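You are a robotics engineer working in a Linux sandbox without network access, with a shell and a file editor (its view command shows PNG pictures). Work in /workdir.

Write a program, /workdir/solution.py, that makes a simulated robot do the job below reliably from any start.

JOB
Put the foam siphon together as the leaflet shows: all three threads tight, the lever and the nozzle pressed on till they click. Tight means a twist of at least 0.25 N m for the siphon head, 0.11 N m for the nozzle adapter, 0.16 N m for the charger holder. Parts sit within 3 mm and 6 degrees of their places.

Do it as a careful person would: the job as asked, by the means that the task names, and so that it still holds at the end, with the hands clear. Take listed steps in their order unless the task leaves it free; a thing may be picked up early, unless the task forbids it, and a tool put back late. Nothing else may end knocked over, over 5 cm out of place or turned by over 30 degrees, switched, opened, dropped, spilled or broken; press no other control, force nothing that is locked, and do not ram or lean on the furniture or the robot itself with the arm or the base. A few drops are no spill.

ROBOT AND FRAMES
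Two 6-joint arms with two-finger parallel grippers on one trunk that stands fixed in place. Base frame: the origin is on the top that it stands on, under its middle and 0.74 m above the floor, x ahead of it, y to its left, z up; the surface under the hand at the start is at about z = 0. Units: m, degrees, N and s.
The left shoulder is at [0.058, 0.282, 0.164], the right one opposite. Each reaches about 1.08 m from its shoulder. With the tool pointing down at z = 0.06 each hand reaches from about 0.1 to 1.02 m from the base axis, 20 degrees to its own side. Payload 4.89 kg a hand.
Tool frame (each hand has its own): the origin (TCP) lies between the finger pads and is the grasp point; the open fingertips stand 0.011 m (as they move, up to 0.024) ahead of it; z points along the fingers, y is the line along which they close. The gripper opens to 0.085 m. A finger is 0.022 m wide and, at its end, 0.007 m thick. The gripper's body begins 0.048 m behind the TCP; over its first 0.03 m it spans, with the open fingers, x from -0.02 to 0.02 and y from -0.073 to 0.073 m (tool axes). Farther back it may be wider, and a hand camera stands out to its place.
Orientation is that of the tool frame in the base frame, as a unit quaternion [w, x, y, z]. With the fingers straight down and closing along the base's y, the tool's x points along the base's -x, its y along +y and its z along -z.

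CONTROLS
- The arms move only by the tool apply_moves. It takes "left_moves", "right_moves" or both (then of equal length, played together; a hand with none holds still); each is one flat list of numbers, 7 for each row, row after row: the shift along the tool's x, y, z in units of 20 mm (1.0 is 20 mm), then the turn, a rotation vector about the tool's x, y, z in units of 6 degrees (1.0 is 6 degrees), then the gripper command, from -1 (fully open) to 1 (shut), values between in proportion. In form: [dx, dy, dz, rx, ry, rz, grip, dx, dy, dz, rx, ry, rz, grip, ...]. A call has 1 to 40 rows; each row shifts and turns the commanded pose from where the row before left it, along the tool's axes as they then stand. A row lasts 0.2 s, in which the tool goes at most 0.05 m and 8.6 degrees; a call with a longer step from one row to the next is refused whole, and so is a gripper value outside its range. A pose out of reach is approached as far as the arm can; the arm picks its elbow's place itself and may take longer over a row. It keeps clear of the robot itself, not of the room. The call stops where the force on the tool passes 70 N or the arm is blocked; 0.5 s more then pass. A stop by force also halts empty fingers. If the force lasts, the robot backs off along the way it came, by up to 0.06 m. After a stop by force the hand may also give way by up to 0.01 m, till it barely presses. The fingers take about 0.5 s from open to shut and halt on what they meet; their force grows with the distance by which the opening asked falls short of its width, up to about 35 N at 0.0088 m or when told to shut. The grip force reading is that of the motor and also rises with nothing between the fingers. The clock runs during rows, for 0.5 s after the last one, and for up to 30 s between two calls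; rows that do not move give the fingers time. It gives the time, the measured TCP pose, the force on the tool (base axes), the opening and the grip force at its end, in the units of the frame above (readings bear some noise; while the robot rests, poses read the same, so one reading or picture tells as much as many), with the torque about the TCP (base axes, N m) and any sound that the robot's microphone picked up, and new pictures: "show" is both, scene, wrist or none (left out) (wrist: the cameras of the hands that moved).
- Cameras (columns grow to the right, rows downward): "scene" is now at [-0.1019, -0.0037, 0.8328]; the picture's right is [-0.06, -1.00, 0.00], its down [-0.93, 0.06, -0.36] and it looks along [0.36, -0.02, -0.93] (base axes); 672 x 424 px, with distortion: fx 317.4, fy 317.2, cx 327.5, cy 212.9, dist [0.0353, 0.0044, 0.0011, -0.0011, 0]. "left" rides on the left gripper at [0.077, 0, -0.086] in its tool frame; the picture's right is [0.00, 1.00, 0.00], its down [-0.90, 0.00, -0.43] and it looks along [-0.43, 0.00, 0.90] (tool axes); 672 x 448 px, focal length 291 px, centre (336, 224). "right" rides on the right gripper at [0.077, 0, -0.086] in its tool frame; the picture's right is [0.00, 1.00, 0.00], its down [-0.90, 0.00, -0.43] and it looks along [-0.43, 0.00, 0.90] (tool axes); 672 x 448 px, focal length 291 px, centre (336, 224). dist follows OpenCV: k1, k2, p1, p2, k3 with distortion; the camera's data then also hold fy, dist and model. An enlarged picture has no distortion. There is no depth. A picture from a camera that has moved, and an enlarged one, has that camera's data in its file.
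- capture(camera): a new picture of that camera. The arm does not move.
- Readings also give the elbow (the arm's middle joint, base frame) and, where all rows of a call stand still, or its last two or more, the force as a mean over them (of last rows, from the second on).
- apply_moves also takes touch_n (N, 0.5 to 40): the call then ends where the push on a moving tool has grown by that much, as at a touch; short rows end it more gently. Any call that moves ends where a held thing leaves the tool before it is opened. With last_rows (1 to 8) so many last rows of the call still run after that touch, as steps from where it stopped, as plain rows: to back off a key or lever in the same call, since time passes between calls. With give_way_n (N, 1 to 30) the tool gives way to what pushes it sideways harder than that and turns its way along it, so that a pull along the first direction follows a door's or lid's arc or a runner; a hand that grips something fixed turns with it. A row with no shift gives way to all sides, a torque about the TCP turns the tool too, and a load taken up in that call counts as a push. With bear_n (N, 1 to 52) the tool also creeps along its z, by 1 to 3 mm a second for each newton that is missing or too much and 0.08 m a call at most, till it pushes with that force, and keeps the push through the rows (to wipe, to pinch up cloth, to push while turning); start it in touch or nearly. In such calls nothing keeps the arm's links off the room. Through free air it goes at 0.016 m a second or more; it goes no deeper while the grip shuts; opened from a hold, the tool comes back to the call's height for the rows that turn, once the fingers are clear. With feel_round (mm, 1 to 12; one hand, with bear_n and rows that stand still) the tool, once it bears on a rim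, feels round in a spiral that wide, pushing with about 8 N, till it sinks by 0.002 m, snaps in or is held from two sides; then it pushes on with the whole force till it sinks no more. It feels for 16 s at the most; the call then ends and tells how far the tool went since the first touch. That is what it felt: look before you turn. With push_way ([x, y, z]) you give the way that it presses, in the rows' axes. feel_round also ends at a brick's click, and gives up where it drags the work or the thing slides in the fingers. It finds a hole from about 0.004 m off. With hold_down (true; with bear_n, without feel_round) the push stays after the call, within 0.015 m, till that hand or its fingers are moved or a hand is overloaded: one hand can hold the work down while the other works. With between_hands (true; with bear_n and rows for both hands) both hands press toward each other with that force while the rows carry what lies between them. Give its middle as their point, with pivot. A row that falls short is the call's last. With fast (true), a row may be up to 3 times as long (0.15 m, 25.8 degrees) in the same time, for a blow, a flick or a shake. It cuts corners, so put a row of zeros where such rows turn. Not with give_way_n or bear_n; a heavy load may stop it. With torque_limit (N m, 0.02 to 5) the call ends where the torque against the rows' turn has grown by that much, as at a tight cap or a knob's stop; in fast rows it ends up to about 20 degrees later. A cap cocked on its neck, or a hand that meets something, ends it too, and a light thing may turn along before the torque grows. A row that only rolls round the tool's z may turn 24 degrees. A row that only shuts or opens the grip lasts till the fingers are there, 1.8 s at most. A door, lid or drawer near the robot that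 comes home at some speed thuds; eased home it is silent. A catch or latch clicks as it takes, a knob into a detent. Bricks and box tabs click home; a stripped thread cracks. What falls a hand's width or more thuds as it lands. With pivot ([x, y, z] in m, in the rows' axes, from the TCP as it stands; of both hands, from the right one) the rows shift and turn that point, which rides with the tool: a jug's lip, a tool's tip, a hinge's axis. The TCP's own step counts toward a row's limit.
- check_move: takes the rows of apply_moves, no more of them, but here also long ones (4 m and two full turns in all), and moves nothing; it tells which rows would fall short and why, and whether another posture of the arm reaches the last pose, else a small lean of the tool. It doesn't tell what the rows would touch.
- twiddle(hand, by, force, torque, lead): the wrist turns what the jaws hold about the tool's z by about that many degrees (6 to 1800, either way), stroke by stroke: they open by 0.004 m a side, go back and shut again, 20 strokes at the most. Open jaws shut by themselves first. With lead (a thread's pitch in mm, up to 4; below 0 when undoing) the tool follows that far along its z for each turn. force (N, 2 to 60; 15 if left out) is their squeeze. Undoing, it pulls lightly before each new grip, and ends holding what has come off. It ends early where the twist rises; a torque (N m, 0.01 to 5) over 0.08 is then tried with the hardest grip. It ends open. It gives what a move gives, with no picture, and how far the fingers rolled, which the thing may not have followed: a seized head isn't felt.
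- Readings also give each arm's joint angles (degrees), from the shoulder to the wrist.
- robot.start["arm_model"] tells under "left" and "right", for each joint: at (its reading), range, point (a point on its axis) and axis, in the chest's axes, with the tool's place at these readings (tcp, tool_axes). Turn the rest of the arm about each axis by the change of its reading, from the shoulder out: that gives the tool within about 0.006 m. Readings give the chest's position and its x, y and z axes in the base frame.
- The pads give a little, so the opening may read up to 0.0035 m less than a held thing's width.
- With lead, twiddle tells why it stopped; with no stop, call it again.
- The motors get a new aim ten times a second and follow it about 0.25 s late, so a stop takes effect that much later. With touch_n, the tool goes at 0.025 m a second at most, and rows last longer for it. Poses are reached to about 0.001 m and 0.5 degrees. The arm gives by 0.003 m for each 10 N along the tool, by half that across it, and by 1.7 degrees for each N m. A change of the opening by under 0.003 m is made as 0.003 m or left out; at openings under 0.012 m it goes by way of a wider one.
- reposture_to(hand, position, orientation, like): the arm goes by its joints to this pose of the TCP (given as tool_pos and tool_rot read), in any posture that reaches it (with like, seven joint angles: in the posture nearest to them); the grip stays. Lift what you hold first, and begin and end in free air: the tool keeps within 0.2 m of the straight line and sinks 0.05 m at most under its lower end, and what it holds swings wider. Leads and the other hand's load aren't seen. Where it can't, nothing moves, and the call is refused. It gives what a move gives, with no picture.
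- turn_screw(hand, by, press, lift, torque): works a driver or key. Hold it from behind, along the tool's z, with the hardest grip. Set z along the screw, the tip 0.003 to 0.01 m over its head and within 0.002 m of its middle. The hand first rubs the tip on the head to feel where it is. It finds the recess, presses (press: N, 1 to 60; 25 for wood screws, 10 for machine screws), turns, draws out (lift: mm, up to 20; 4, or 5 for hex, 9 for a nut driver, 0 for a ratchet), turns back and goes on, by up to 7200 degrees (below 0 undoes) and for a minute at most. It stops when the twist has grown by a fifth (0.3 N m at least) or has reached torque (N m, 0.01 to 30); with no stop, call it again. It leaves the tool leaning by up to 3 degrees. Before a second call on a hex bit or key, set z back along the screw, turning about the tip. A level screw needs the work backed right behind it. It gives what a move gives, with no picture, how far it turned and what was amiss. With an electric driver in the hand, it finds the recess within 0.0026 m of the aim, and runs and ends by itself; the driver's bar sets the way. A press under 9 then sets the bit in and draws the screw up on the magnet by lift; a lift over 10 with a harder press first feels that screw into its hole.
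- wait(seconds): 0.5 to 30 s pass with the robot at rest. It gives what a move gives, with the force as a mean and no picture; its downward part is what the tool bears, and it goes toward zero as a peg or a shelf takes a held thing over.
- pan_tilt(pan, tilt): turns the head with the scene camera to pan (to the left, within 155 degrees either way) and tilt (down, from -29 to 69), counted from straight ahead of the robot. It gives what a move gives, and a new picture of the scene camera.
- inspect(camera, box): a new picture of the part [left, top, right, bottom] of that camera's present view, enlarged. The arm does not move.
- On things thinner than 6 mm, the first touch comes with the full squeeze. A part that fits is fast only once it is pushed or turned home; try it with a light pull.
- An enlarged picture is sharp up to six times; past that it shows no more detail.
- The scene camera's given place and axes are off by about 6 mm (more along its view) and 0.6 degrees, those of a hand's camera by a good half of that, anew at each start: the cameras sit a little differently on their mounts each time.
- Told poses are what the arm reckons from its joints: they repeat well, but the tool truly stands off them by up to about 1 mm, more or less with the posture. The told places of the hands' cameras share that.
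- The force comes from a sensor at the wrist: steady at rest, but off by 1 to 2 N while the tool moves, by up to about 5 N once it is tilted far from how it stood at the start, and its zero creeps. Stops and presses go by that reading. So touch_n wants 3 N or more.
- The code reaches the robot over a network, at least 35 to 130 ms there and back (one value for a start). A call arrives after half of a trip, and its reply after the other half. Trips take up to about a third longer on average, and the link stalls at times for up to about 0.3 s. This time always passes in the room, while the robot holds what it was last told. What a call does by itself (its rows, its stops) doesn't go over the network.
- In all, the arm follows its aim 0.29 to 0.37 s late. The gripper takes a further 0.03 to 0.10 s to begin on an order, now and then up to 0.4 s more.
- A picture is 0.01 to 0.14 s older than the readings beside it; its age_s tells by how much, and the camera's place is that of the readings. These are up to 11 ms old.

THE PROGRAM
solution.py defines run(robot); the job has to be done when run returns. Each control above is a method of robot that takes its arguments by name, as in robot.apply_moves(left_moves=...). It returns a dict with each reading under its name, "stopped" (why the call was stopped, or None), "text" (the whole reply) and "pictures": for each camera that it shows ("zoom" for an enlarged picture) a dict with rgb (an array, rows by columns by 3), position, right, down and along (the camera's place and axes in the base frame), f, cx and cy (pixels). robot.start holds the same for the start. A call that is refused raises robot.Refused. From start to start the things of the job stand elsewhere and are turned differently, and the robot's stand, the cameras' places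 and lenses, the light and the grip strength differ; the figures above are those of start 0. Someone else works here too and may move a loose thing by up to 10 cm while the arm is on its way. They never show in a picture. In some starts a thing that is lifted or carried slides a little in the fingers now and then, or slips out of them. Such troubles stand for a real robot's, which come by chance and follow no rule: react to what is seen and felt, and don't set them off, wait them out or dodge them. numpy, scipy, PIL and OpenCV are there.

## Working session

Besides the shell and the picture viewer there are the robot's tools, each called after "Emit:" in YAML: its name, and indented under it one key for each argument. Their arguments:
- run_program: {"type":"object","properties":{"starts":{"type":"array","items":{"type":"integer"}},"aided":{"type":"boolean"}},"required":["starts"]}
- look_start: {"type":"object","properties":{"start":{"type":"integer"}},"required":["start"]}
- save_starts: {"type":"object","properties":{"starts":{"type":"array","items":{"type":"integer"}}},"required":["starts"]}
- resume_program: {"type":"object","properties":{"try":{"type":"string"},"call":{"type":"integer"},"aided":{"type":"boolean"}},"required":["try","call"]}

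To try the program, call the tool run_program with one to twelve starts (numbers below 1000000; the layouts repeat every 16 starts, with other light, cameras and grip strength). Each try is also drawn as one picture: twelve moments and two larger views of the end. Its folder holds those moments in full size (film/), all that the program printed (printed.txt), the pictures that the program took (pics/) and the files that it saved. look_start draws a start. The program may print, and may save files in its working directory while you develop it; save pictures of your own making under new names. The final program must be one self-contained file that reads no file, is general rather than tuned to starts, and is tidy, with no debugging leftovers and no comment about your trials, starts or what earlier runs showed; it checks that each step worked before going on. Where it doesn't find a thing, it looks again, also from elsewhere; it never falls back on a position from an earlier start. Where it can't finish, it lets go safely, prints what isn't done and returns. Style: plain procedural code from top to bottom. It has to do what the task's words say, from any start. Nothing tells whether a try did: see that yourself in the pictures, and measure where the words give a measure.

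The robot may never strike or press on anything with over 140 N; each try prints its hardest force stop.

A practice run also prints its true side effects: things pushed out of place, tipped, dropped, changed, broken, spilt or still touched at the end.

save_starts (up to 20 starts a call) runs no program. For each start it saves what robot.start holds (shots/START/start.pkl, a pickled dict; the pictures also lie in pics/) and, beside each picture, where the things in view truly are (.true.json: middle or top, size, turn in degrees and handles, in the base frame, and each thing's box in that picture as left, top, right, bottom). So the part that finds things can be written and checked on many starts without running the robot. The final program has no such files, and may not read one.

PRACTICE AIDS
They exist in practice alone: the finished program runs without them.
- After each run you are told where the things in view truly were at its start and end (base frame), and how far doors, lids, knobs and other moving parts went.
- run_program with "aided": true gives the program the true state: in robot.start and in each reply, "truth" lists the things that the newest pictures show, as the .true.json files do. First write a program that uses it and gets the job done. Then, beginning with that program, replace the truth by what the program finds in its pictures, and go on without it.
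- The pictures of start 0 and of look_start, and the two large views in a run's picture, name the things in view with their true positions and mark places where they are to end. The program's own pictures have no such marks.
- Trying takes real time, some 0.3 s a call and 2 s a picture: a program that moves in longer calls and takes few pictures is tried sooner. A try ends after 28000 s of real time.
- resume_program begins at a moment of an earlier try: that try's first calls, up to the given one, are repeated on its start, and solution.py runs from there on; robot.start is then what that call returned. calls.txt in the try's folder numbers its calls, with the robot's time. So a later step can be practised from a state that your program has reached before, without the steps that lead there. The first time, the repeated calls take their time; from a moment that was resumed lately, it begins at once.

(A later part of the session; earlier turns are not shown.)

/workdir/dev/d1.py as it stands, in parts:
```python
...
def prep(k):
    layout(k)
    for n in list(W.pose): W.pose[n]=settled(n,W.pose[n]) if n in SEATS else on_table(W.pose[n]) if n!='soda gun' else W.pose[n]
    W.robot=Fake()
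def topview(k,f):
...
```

```bash
cd /workdir; cat dev/p6*.py; cat dev/dbg.py; cat dev/ed.py; cat dev/build.sh; cat dev/lg.sh; cat dev/kin.py; cat dev/kinall.sh; cat dev/d1.py; cat /tmp/d5.py
```

```text
# ---------------------------------------------------------------- finding things

# Where the left hand looks over the table from (x, y, yaw, pitch); the right hand mirrors it.
LOOKOUTS = ((0.33, 0.10, 0, 0), (0.36, -0.10, -90, 0), (0.30, -0.30, -90, 0), (0.20, -0.12, -180, 0),
            (0.22, -0.20, -135, -20), (0.36, 0.06, -180, 0))


def lookouts(hand):
    """Bring a hand to each of its lookouts in turn, with the other arm out of the way."""
    park(OTHER[hand])
    for x, y, yaw, pitch in LOOKOUTS:
        pose = shift(x, SIDE[hand] * y, travel_height()) @ turn("z", SIDE[hand] * yaw) @ turn("y", -pitch) @ DOWN
        if reached(hand, pose):
            yield pose


def candidates(name, views, rests):
    """Poses that a thing may have by these views, the likeliest first."""
    reach = 0.024 if name in ("gasket", "bottle") else 0.016 if name in PARTS else 0.04
    found = []
    for place in likely_places(name, views)[:4]:
        best = poses_at(name, place[:3], views, rests, reach)[:1]
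        found += [(merit + 0.5 * place[3], pose) for pose, merit in best]
        if best and best[0][1] > 0.6:
            break
    return [pose for _, pose in sorted(found, key=lambda result: -result[0])]


def survey():
    """Set both cameras true and find all that stands on the table."""
    for hand in HANDS:
        straight(hand, raised(W.tool[hand], max(0.01, 0.36 - W.tool[hand][2, 3])))
    park("left" if W.tool["left"][1, 3] + W.tool["right"][1, 3] > 0 else "right")
    views = []
    for hand in HANDS:
        own, pads = [], []
        for _ in lookouts(hand):
            own.append(look(hand))
            pads += pad_views(hand) if len(own) in (2, 4) else []
        true_camera(hand, pads)
        W.table_colour[hand] = np.median([view.rgb[:270:4, ::4] for view in own], (0, 1, 2)).astype(np.float32)
        views += own
    W.pose["leaflet"] = on_table(find_leaflet(views))
    for name in ("blue rack", "black rack", "white rack", "bottle", "gasket", "nozzle", "charger", "holder", "head",
                 "sieve", "lever", "valve", "adapter"):
        for pose in candidates(name, views, SHAPES[name].rests[:3 if name == "lever" else 1])[:1]:
            W.pose[name] = settled(name, pose) if name in SEATS else on_table(pose)
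            if name == "blue rack":
                W.pose["soda gun"] = shift(*pose[:3, 3]) @ turn("z", -90)


def zoom(hand, balls, margin):
    """An enlarged view of these balls and a margin round them."""
    lens = W.lens[hand]
    local = apply(inverse(W.tool[hand] @ W.mount[hand]), balls[:, :3])
    pixels = (lens["cx"], lens["cy"]) + lens["f"] * local[:, :2] / local[:, 2:]
    widths = lens["f"] * (balls[:, 3:] + margin) / local[:, 2:]
    frame = np.array(lens["rgb"].shape[1::-1])
    low, high = np.clip((pixels - widths).min(0), 0, frame), np.clip((pixels + widths).max(0), 0, frame)
    half = frame * np.clip(((high - low) / frame).max(), 1 / 6, 1) / 2
    middle = np.clip((low + high) / 2, half, frame - half)
    return look(hand, (*(middle - half), *(middle + half)))


def by_effort(hand, poses):
    """The poses that an arm reaches, the nearest to its posture first."""
    postures = [(joints_for(hand, pose), pose) for pose in poses]
    efforts = [(np.abs(q - W.q[hand]) @ JOINT_WEIGHTS, pose) for q, pose in postures if q is not None]
    return [pose for _, pose in sorted(efforts, key=lambda item: item[0])]


def view_from(hand, target, distance, tilts, earlier=(), apart=45):
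    """Bring a camera to where it sees the target's balls freely, and from another side than before. Tells whether it could."""
    point = target[:, :3].mean(0)
    aim = apply(W.mount[hand], distance * unit(np.array([0, -0.16, 1])))
    balls, load = obstacles(hand), load_of(hand)
    blockers = balls[(cdist(balls[:, :3], target[:, :3]) - target[:, 3]).min(1) > 0.001]
    poses = by_effort(hand, [shift(*point) @ turn("z", yaw) @ turn("x", roll) @ turn("y", -tilt) @ DOWN @ shift(*-aim)
                             for yaw in range(0, 360, 20) for roll in (0, 25, -25) for tilt in tilts])

    def is_fit(pose, most_hidden, least_apart):
        eye = (pose @ W.mount[hand])[:3, 3]
        return (all(angle(eye - point, camera_of(view)[:3, 3] - point) >= least_apart for view in earlier)
                and behind_balls(blockers, target[:, :3], eye).mean() < most_hidden
                and room(hand, pose, W.opening[hand], balls, load) > 0.015)

    for demands in ((0.02, apart), (0.25, 0.6 * apart), (0.5, 0.4 * apart), (1.1, 0.4 * apart)):
        fitting = (pose for pose in poses if is_fit(pose, *demands))
        if any(reached(hand, pose) for pose in itertools.islice(fitting, 0, 12, 4)):
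            return True
    return False


FINE = (0.002, 0.0012, 0.0007, 0.0004, 0.0003)
NOTHING = np.zeros((0, 4))


def seen_closely(hand, name):
    """Measure a part from two sides, where it is thought to be. Tells whether it is there."""
    shape, blockers = SHAPES[name], balls_of(set(W.pose) - {name})
    views = []
    while len(views) < 2:
        if not view_from(hand, balls_of([name]), 0.17, (0, 15, 30), views):
            return False
        views.append(zoom(hand, balls_of([name]), 0.02))
    guesses = [pose for pose, _ in poses_at(name, middle_of(name), views, shape.rests, 0.01)]
    guesses.append(search(shape, W.pose[name], views, grid(0.002, 0.008, 0.008, 0.008), 0.002, blockers)[0])
    fits = [fit(shape, pose, views, (0.003, 0.003, 0.003, 8, 8, 8), (0.003, *FINE[:3]), blockers) for pose in guesses]
    pose, agreement = max(fits, key=lambda result: result[1])
    if agreement > 0.45:
        W.pose[name] = settled(name, pose)
    note("close", name, np.round(sorted(a for _, a in fits)[::-1], 2), views=views)  #D
    return agreement > 0.45


def hunt(name):
    """Look over the whole table for a lost thing, from ever more places. Gives the poses that it may have."""
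    views, tried = [], []
    last_seen = W.pose[name][1, 3] if name in W.pose else 0
    for hand in sorted(HANDS, key=lambda hand: SIDE[hand] * last_seen):
        views += [look(hand) for _ in lookouts(hand)]
        for pose in candidates(name, views, SHAPES[name].rests)[:2 if hand == views[0].hand else 4]:
            if all(np.linalg.norm(middle_of(name, pose) - place) > 0.005 for place in tried):
                tried.append(middle_of(name, pose))
                yield hand, pose


# ---- development harness
import pickle, time, os, traceback
cv2.setNumThreads(1)
np.set_printoptions(precision=4, suppress=True, linewidth=200)
NAMES={'bottle':'siphon bottle','sieve':'infusion sieve','gasket':'head gasket','head':'siphon head','valve':'piston valve','adapter':'nozzle adapter','charger':'gas charger','holder':'charger holder','nozzle':'foam nozzle','lever':'siphon lever','black rack':'sieve rack','white rack':'charger rack','blue rack':'valve rack','leaflet':'siphon leaflet'}
D=SimpleNamespace(n=0,truth={},views=[],t0=time.time(),last=None,log=None,part='',hist=[])
class Proxy:
    def __init__(s,r): s.r=r; s.start=r.start; s.Refused=r.Refused
    def __getattr__(s,k):
        f=getattr(s.r,k)
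        def g(**a):
            D.n+=1; r=f(**a)
            for t in r.get('truth',[]) or []:
                old=D.truth.get(t['name']); D.truth[t['name']]=dict(t,call=D.n)
                n=[x for x in NAMES if NAMES[x]==t['name']]
                if old and n and n[0]!=D.part and np.linalg.norm(np.subtract(old['centre'],t['centre']))>.006: log('MOVED',n[0],old['centre'],old['call'],t['centre'],t['tilt'])
            if 'heard' in r: log('HEARD',r['heard'])
            if r.get('stopped') and 'as was asked' not in r['stopped'] and 'amount asked' not in r['stopped']: log('STOP',r['stopped'][:150])
            return r
        return g
def log(*a):
    if D.log is None: D.log=open('log.txt','a',buffering=1)
    print(f"[{D.n} {getattr(W,'reply',{}).get('clock',0):.0f}s]",*a,file=D.log)
def mm(p): return (untwist(p)*[1e3,1e3,1e3,57.3,57.3,57.3]).round(1)
def tr(n):
    t=D.truth.get(NAMES[n])
    return f"{n}:-" if t is None else f"T@{t['call']}{(np.array(t['centre'])*1000).round().astype(int)} yaw{t['yaw']:.0f} tilt{t['tilt']}"
def me(n): return f"{(middle_of(n)*1000).round(1)} yaw{heading(W.pose[n][:3,0]):.0f} tilt{angle(W.pose[n][:3,2],UP):.0f}"
def extra(r=None):
    r=r or W.reply
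    return ' | '.join(l for l in r['text'].split('\n') if not l.startswith(('left_','right_','chest','head pan','clock','left joints','right joints')))[:300]
def note(*a,views=None,quiet=False,save=False):
    if quiet: return
    if a[0] in('start','close'): D.part=a[1]
    n=a[1] if len(a)>1 and isinstance(a[1],str) and a[1] in NAMES else ('head' if 'head' in W.built else 'bottle') if a[0]=='siphon' else None
    log(*a,*([me(n),tr(n)] if n in W.pose and views else []))
    if views: D.views.append((D.n,a[:2],dict(W.pose),list(W.built),dict(W.mount),[SimpleNamespace(**{**vars(v),'edges':{},'rgb':cv2.imencode('.jpg',v.rgb,[1,95])[1]}) for v in views]))
    if save: keep(a[1])
def keep(tag):
    take_in(W.robot.wait(seconds=0.5))
    pickle.dump((D.n,D.truth,{k:v for k,v in vars(W).items() if k not in('robot','reply')}),open(f'state_{tag}.pkl','wb')); log('saved',tag,'real',round(time.time()-D.t0))
def restore(robot,path):
    W.heard,W.holder,W.tries="",None,0
    D.n,D.truth,w=pickle.load(open(path,'rb')); vars(W).update(w); W.robot=Proxy(robot); take_in(robot.start)
_zoom,_attempt,_run=zoom,attempt,run
def zoom(*a):
    D.last=_zoom(*a); return D.last
def attempt(step,*a):
    try: step(*a)
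    except Trouble as e:
        log('TROUBLE',step.__name__,e); return False
    return True
def truth_here(h,*names):
    zoom(h,moved(W.tool[h],np.array([[0,0,.02,.04]])),.01); log(*[tr(n) for n in names])
def run(robot):
    try: run1(robot) if 'run1' in globals() else _run(Proxy(robot))
    except BaseException: log(traceback.format_exc()); raise
    finally:
        pickle.dump(D.views,open('views.pkl','wb')); print('calls',D.n,'real',round(time.time()-D.t0))
import os; os.chdir('/workdir')
def edit(P):
    global s,path
    path='dev/'+[f for f in sorted(os.listdir('dev')) if f.startswith(P)][0]; s=open(path).read()
def sub(old,new):
    global s
    assert s.count(old)==1,(s.count(old),old); s=s.replace(old,new); open(path,'w').write(s)
def cut(a,b,new):
    global s
    assert s.count(a)==1,(s.count(a),a)
    i=s.index(a); j=s.index(b,i+1) if b else len(s); s=s[:i]+new+s[j:]; open(path,'w').write(s)
#!/bin/bash
cd /workdir; cat dev/p[0-9]*.py "$@" > solution.py; python3 -m py_compile solution.py
#!/bin/bash
# lg.sh run_start from to : compact log
awk -F'[[ ]' -v a=${2:-0} -v b=${3:-99999} '$2>=a && $2<=b' /workdir/runs/$1/log.txt | grep -v "saved" | sed 's/ yaw[-0-9]* tilt[0-9]* T@[0-9]*/ T/; s/^\[\([0-9]*\) [0-9]*s\]/\1/; s/  */ /g; s/\[ /[/g; s/ \]/]/g; s/-0\. /0 /g; s/\. / /g; s/-0\.\]/0]/g; s/\.\]/]/g; s/; the commanded pose.*//' | cut -c1-${W:-160}
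# kinematic dry run of the planning logic on cached layouts (no pictures)
exec(open('/workdir/dev/off.py').read())
import traceback
D=SimpleNamespace(last=None); K=SimpleNamespace(width={h:0 for h in HANDS},clock=0,calls=0,out=[],twist=0)
def extra(): return ''
def note(*a,**k):
    if a[0] in('way','plan','laid'): K.out.append(' '.join(map(str,a[:1]+a[2:] if a[0]=='plan' else a)))
class Fake:
    def __init__(s): s.T=dict(W.tool); s.o=dict(W.opening); s.q=dict(W.q)
    def reply(s,stopped=None):
        r={'stopped':stopped,'heard':'snap'}
        for h in HANDS:
            x,y,z,w=Rotation.from_matrix(s.T[h][:3,:3]).as_quat()
            r.update({h+'_tool_rot':[w,x,y,z],h+'_tool_pos':s.T[h][:3,3],h+'_joint angles':np.insert(s.q[h],2,0),h+'_opening':s.o[h],h+'_gripper_force':1.7,h+'_moment':[0,0,K.twist],h+'_contact_force':[0,0,0]})
        return r
    def apply_moves(s,**a):
        K.calls+=1
        for h in HANDS:
            if h+'_moves' in a:
                rows=np.reshape(a[h+'_moves'],(-1,7)); assert 0<len(rows)<=40,len(rows)
                for r in rows:
                    assert np.linalg.norm(r[:3])<=2.5 and (np.linalg.norm(r[3:6])<=8.6/6 or (abs(r[3:5]).max()<1e-6 and abs(r[5])<=4.0001)),r
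                    s.T[h]=s.T[h]@twist(np.r_[r[:3]*.02,np.radians(r[3:6]*6)]); LOWEST[:]-=4; HIGHEST[:]+=4; q=joints_for(h,s.T[h]); LOWEST[:]+=4; HIGHEST[:]-=4
                    if q is None: K.out.append('!!UNREACH '+'<'.join(f.name for f in traceback.extract_stack()[-4:-8:-1])) if 'UNREACH' not in ''.join(K.out[-1:]) else 0
                    else: s.q[h]=q
                    asked=(1-r[6])/2*.085
                    if asked>K.width[h]+.002 and s.o[h]<=K.width[h]: K.width[h]=0
                    s.o[h]=max(asked,K.width[h])
                K.clock+=.2*len(rows)+.5
        return s.reply()
def zoom(hand,*a): return SimpleNamespace(tool=W.tool[hand].copy(),hand=hand)
def fit(shape,pose,*a,**k): return pose,.8
def search(shape,pose,*a,**k): return pose,.8
def poses_at(*a): return []
def check_load(hand): pass
def siphon_seen(*a): return True
def truth_here(*a): pass
def seen_seated(hand,name):
    siphon_views(hand)
    if name=='head' and height_of(name)<.135: W.pose[name]=W.pose[name]@turn('z',K.spin)
    return True
_close_on,_hold_bottle,_screw,_put_in,_roll=close_on,hold_bottle,screw,put_in,roll
def close_on(hand,name,place,grasp): K.width[hand]=place.width; _close_on(hand,name,place,grasp)
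def hold_bottle(hand,pose):
    reach_in(hand,pose,.05); K.width[hand]=.057; _hold_bottle(hand,pose)
def roll(hand,degrees,rate,drop=0,**o):
    K.width[hand]=K.w; r=_roll(hand,degrees,rate,drop,**o)
    if rate==8: W.reply['stopped']='torque'
    K.twist=1. if rate==4 else 0; W.reply[hand+'_moment'][2]=K.twist
    return r
def screw(hand,name): K.w=PINCHES[name][0].width; K.twist=0; _screw(hand,name)
def put_in(name,plan): _put_in(name,plan)
def attempt(step,*a):
    try: step(*a)
    except Trouble as e: K.out.append(f'!!{e}'); return False
    return True
_travel=travel
def travel(hand,goal):
    try: _travel(hand,goal)
    except Trouble:
        b,l=obstacles(hand),load_of(hand); q=joints_for(hand,goal)
        K.out.append(f"[{traceback.extract_stack()[-2].name}:{traceback.extract_stack()[-2].line[:30]} goal {room(hand,goal,W.opening[hand],b,l)*1000:.0f} here {clearance(hand,W.q[hand],W.opening[hand],b,l)*1000:.0f} q{W.q[hand].round()}->{None if q is None else q.round()} other{W.q[OTHER[hand]].round()}]")
        raise
def dry(k,seed=0,change=None):
    t=layout(k); W.dice=np.random.default_rng(seed); K.spin=W.dice.uniform(0,360)
    for n in list(W.pose): W.pose[n]=settled(n,W.pose[n]) if n in SEATS else on_table(W.pose[n]) if n!='soda gun' else W.pose[n]
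    if change: change()
    W.robot=Fake(); K.clock=K.calls=0; K.width={h:0 for h in HANDS}
    print('layout',k,W.pose['bottle'][:2,3])
    for name in PARTS:
        K.out=[]; t0=time.time(); c=K.clock
        for W.tries in range(2):
            if attempt(stand_bottle) if name=='bottle' else attempt(add_part,name): break
            clear_hands()
        else:
            W.held=dict.fromkeys(HANDS); W.asked=dict.fromkeys(HANDS,.085); K.width={h:0 for h in HANDS}
            if name not in W.built: W.built.append(name)
            W.pose[name]=on_axis(name,SEATS[name].home)
        if '!!' in ''.join(K.out) or 'V' in os.environ or (' -1 ' in ''.join(K.out) and name!='gasket') or time.time()-t0>20: print(f'  {name} {time.time()-t0:.0f}s sim{K.clock-c:.0f}:','; '.join(K.out),flush=True)
if __name__=='__main__':
    for k in sys.argv[1:]:
        try: dry(int(k))
        except Exception as e: print("EXC",repr(e)[:100],traceback.extract_tb(e.__traceback__)[-2:])
#!/bin/bash
cd /workdir; export OMP_NUM_THREADS=1
echo ${@:-$(seq 0 15)} | tr ' ' '\n' | xargs -P2 -I{} sh -c 'timeout 300 python3 dev/kin.py {} > /tmp/kin{}.txt 2>&1 || echo TIMEOUT >> /tmp/kin{}.txt'
for k in ${@:-$(seq 0 15)}; do cut -c1-${W:-300} /tmp/kin$k.txt; done | head -60
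__name__='x'
exec(open('/workdir/dev/kin.py').read())
def prep(k):
    layout(k)
    for n in list(W.pose): W.pose[n]=settled(n,W.pose[n]) if n in SEATS else on_table(W.pose[n]) if n!='soda gun' else W.pose[n]
    W.robot=Fake()
def topview(k,f):
    im=np.full((700,1300,3),255,np.uint8)
    for n in W.pose:
        for b in balls_of([n]): cv2.circle(im,(int(650-b[1]*1000),int(620-b[0]*1000)),max(1,int(b[3]*1000)),(200,200,200) if 'rack' in n else (0,0,255) if n=='bottle' else (120,60,0),-1)
    for n in PARTS: p=middle_of(n); cv2.putText(im,n,(int(660-p[1]*1000),int(610-p[0]*1000)),0,.7,(0,0,0),2)
    for b in MAST[MAST[:,2]<.14]: cv2.circle(im,(int(650-b[1]*1000),int(620-b[0]*1000)),int(b[3]*1000),(0,0,0),-1)
    for h in HANDS: p=shoulder(h); cv2.circle(im,(int(650-p[1]*1000),int(620-p[0]*1000)),75,(0,0,0),-1)
    cv2.putText(im,f'L{k}',(20,60),0,2,(0,0,0),3); cv2.imwrite(f,im)
exec(open('/tmp/d1.py').read())
fake(2); n,t,w=pickle.load(open('runs/044_start2/state_adapter.pkl','rb')); vars(W).update(w)
V=pickle.load(open('runs/044_start2/views.pkl','rb')); W.pose=[v for v in V if v[0]==303][0][2]
name='adapter'; pose=W.pose[name]; print(pose[:3,2])
print([(h,l,round(angle((pose@g)[:3,2],-UP)),p.width) for h,l,p,g in ways_to_pick(name,HANDS)][:10])
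for h in HANDS:
  for place in PINCHES[name]+MOVING_PINCHES[name]:
    for g in grasps(place,-1):
        tool=pose@g; lean=angle(tool[:3,2],-UP)
        if lean>62 or abs(tool[2,1])>.19: continue
        tool=above_support(tool,place.width); o=place.width+FINGER_ROOM
        r=lambda b:round(1000*min(room(h,tool@w,o,b) for w in(np.eye(4),BACK)))
        far=np.array([[9,9,9,.01]])
        if r(far)>0 and r(MAST+(0,0,0,ROBOT_MARGIN))>-8: print(h,place.width,'lean',round(lean),'to',round(heading(-tool[:3,2])),'mast',r(MAST+(0,0,0,ROBOT_MARGIN)),{n:r(balls_of([n])) for n in W.pose if n!=name and r(balls_of([n]))<2})
```

```bash
cd /workdir; export OMP_NUM_THREADS=1; cat dev/off.py | head -60; cat > /tmp/tv.py <<'E'
exec(open('/workdir/dev/d1.py').read())
ims=[]
for k in range(16):
    prep(k); topview(k,'/tmp/t.png'); ims.append(cv2.resize(cv2.imread('/tmp/t.png')[100:,100:1200],None,fx=.42,fy=.42,interpolation=cv2.INTER_AREA))
cv2.imwrite('/tmp/a.png',np.vstack([np.hstack(ims[i:i+4]) for i in range(0,16,4)]))
E
python3 /tmp/tv.py; W=170 dev/lg.sh 044_start1 60 220
```

```text
import pickle,sys,glob,time,os
os.chdir('/workdir'); sys.path.insert(0,'dev')
from mont import mont
for f in sorted(glob.glob('dev/p[0-9]*.py')): exec(compile(open(f).read(),f,'exec'))
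np.set_printoptions(precision=4,suppress=True,linewidth=160)
def fake(start=0):
    s=pickle.load(open(f'shots/{start}/start.pkl','rb')); begin(SimpleNamespace(start=s))
def mkview(h,T,p,opening=0.085):
    W.tool[h]=T; W.opening[h]=opening; return make_view(h,p)
def load_survey(d):
    o,t=pickle.load(open(d+'/out.pkl','rb')); fake()
    return [mkview(h,T,p) for h,T,p in o if h in HANDS],[mkview(h[:-1],T,p) for h,T,p in o if h not in HANDS],t
def draw(view,shape,pose,spacing=0.0007,blockers=None,gamma=0.8,im=None,up=1,col=None):
    if im is None:
        im=(255*(view.rgb[:,:,::-1]/255)**gamma).astype('uint8').copy()
        if up!=1: im=cv2.resize(im,None,fx=up,fy=up,interpolation=cv2.INTER_CUBIC)
    P,T,w=outline(shape,pose,view,spacing,blockers)
    for u,k in zip((project(view,apply(pose,P))+.5)*up-.5,w): cv2.circle(im,tuple((u*16).astype(int)),12,col or ((0,0,255) if k>.6 else (0,255,0)),-1,cv2.LINE_AA,4)
    return im
def mm(p): return (untwist(p)*[1e3,1e3,1e3,57.3,57.3,57.3]).round(2)
NAMES={'bottle':'siphon bottle','sieve':'infusion sieve','gasket':'head gasket','head':'siphon head','valve':'piston valve','adapter':'nozzle adapter','charger':'gas charger','holder':'charger holder','nozzle':'foam nozzle','lever':'siphon lever','black rack':'sieve rack','white rack':'charger rack','blue rack':'valve rack','leaflet':'siphon leaflet'}
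def survey_of(k):
    d=glob.glob(f'runs/00[89]_start{k}')[0]; V,pads,t=pickle.load(open(d+'/out.pkl','rb')); fake(k)
    for v in V:
        W.q=v.q; w=make_view(v.hand,dict(position=v.told[:3,3],right=v.told[:3,0],down=v.told[:3,1],along=v.told[:3,2],rgb=v.rgb,f=v.f,cx=v.middle[0]+.5,cy=v.middle[1]+.5))
        v.tool,v.robot=w.tool,w.robot
    c=f'/tmp/mountc{k}.pkl'
    if not os.path.exists(c):
        for h in HANDS:
            for v in pads[h]: v.tool=np.eye(4)
            print('cal',k,h,round(true_camera(h,pads[h]),2),mm(inverse(W.told_mount[h])@W.mount[h]))
        pickle.dump(W.mount,open(c,'wb'))
    W.mount=pickle.load(open(c,'rb')); W.q={h:PARKED for h in HANDS}; W.tool={h:link_frames(h,PARKED)[-1] for h in HANDS}
    return V,{n:t[v] for n,v in NAMES.items() if v in t}
def layout(k):
    fake(k); W.pose,W.mount,W.table_colour,t=pickle.load(open(f'dev/cache/layout{k}.pkl','rb'))
    W.q={h:PARKED.copy() for h in HANDS}; W.tool={h:link_frames(h,PARKED)[-1] for h in HANDS}
    return t
60 siphon 2 0.49 [0 0.4 -0.3 -0.2 -0.2 0] [324.1 107.1 73] T[324 107 73] yaw-35 tilt0
61 load sieve 0.54 0.55 [0 0 -0.1 -0.1 0.2 0] [350.9 138.9 213.5] T[351 139 214] yaw-75 tilt0
65 in sieve [0.2 0 122.1 0.2 -0.1 -0.1]
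71 siphon 2 0.64 [-0.1 0.2 -0.2 -0.2 -0.4 0] [323.9 107.3 73] T[324 107 73] yaw-35 tilt0
71 seat sieve [0.45 0.45] [0.2 -0.4 -0.4 0.2 0 0] [323.9 107.3 140] T[324 107 140] yaw-75 tilt0
71 start gasket 0
77 close gasket [0.82 0.82 0.82 0.82 0.82 0.53 0.52] [247.8 212.4 22.5] T[248 212 23] yaw98 tilt0
77 way right -1 0 44
80 hover gasket 0.65 [0.1 0 0.3 0.1 -0.1 0] [247.8 212.4 22.5] T[248 212 23] yaw98 tilt0
83 light 0.0432 2.7 0.044
85 light 0.043480000000000005 0.8 0.044
87 load gasket 0.24 0.7 [0.3 0 4.1 0.1 -0.9 0] [248 212.6 83.1] T[248 212 79] yaw99 tilt0
90 laid gasket [0.18 0.14 0]
97 close gasket [0.8 0.8 0.8 0.8 0.8 0.8 0.8] [180.6 139.4 2.5] T[180 139 3] yaw113 tilt0
97 way right 0 0 10
100 hover gasket 0.71 [0 -0.5 0.1 0.1 -0.1 0] [180.6 139.4 2.5] T[180 139 3] yaw113 tilt0
106 load gasket 0.73 0.76 [1.6 0.1 0 0.4 -1.5 -4.8] [180.6 138.4 62.3] T[181 138 62] yaw113 tilt0
106 plan gasket right 140 False
108 siphon 1 0.59 [0.3 -0.5 0 0 0.2 0] [324.2 106.8 73] T[324 107 73] yaw-35 tilt0
112 siphon 2 0.54 [0.1 -0.1 0.5 0.2 0.1 0] [324.4 106.6 73] T[324 107 73] yaw-35 tilt0
113 load gasket 0.74 0.77 [0.3 0 0 0.2 -0.9 -0.1] [343.9 141.9 210.5] T[344 142 211] yaw107 tilt1
117 in gasket [0.4 0.1 37.3 0.1 0.2 -0.1]
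120 T@120[323 107 157] T[324 107 140] yaw-75 tilt0
125 squared 0.0448 0.1
131 squared 0.0448 0.0
137 squared 0.0451 0.2
143 siphon 2 0.6 [-0.4 0.5 -0.5 0.4 -0.2 0] [324 107.2 73] T[324 107 73] yaw-35 tilt0
143 seat gasket [0.35 0.6] [0.4 0.4 5.3 1.2 -5.1 0] [324 107.2 151] T[323 107 157] yaw106 tilt3
145 siphon 2 0.59 [0.1 -0.4 -0.4 0 -0.2 0] [324.1 106.7 73] T[324 107 73] yaw-35 tilt0
145 seat gasket [0.31 0.6] [0.6 0.4 5.5 0.2 -2.9 0] [324.1 106.7 151] T[323 107 157] yaw106 tilt3
147 siphon 2 0.66 [-0.4 0.1 0 0.1 0.1 0] [323.7 106.8 73] T[324 107 73] yaw-35 tilt0
147 seat gasket [0.37 0.8] [0.5 0.3 5.7 0.8 -2.5 0] [323.7 106.8 151] T[323 107 157] yaw106 tilt3
147 TROUBLE add_part the gasket doesn't sit in its seat
149 start gasket 1
155 close gasket [0.79 0.78 0.74 0.73 0.73 0.68 0.35] [323.5 106.5 156.7] T[323 107 157] yaw106 tilt3
155 way right -1 2 44
158 hover gasket 0.58 [0.1 0.1 0.1 0.1 0 -1.2] [323.5 106.5 156.7] T[323 107 157] yaw106 tilt3
161 light 0.0432 2.8 0.044
163 light 0.043500000000000004 0.5 0.044
165 light 0.043340000000000004 3.8 0.044
167 light 0.043840000000000004 0.5 0.044
169 light 0.043680000000000004 0.5 0.044
171 light 0.04352 0.1 0.044
172 TROUBLE add_part the fingers closed to 0.048 m on the gasket
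174 start gasket 2
180 close gasket [0.77 0.77 0.76 0.74 0.7 0.39 0.28] [316.9 102.5 19.4] T[324 107 157] yaw107 tilt3
180 TROUBLE add_part no way to take hold of the gasket
182 start gasket 3
201 close gasket [0.29 0.29 0.28 0.27 0.1 0.08 0.08] [217.7 237.8 12] T[324 107 157] yaw107 tilt3
205 close gasket [0.36 0.29 0.14 0.14 0.11 0.11 0.09] [352.9 302.3 25.4] T[324 107 157] yaw107 tilt3
```

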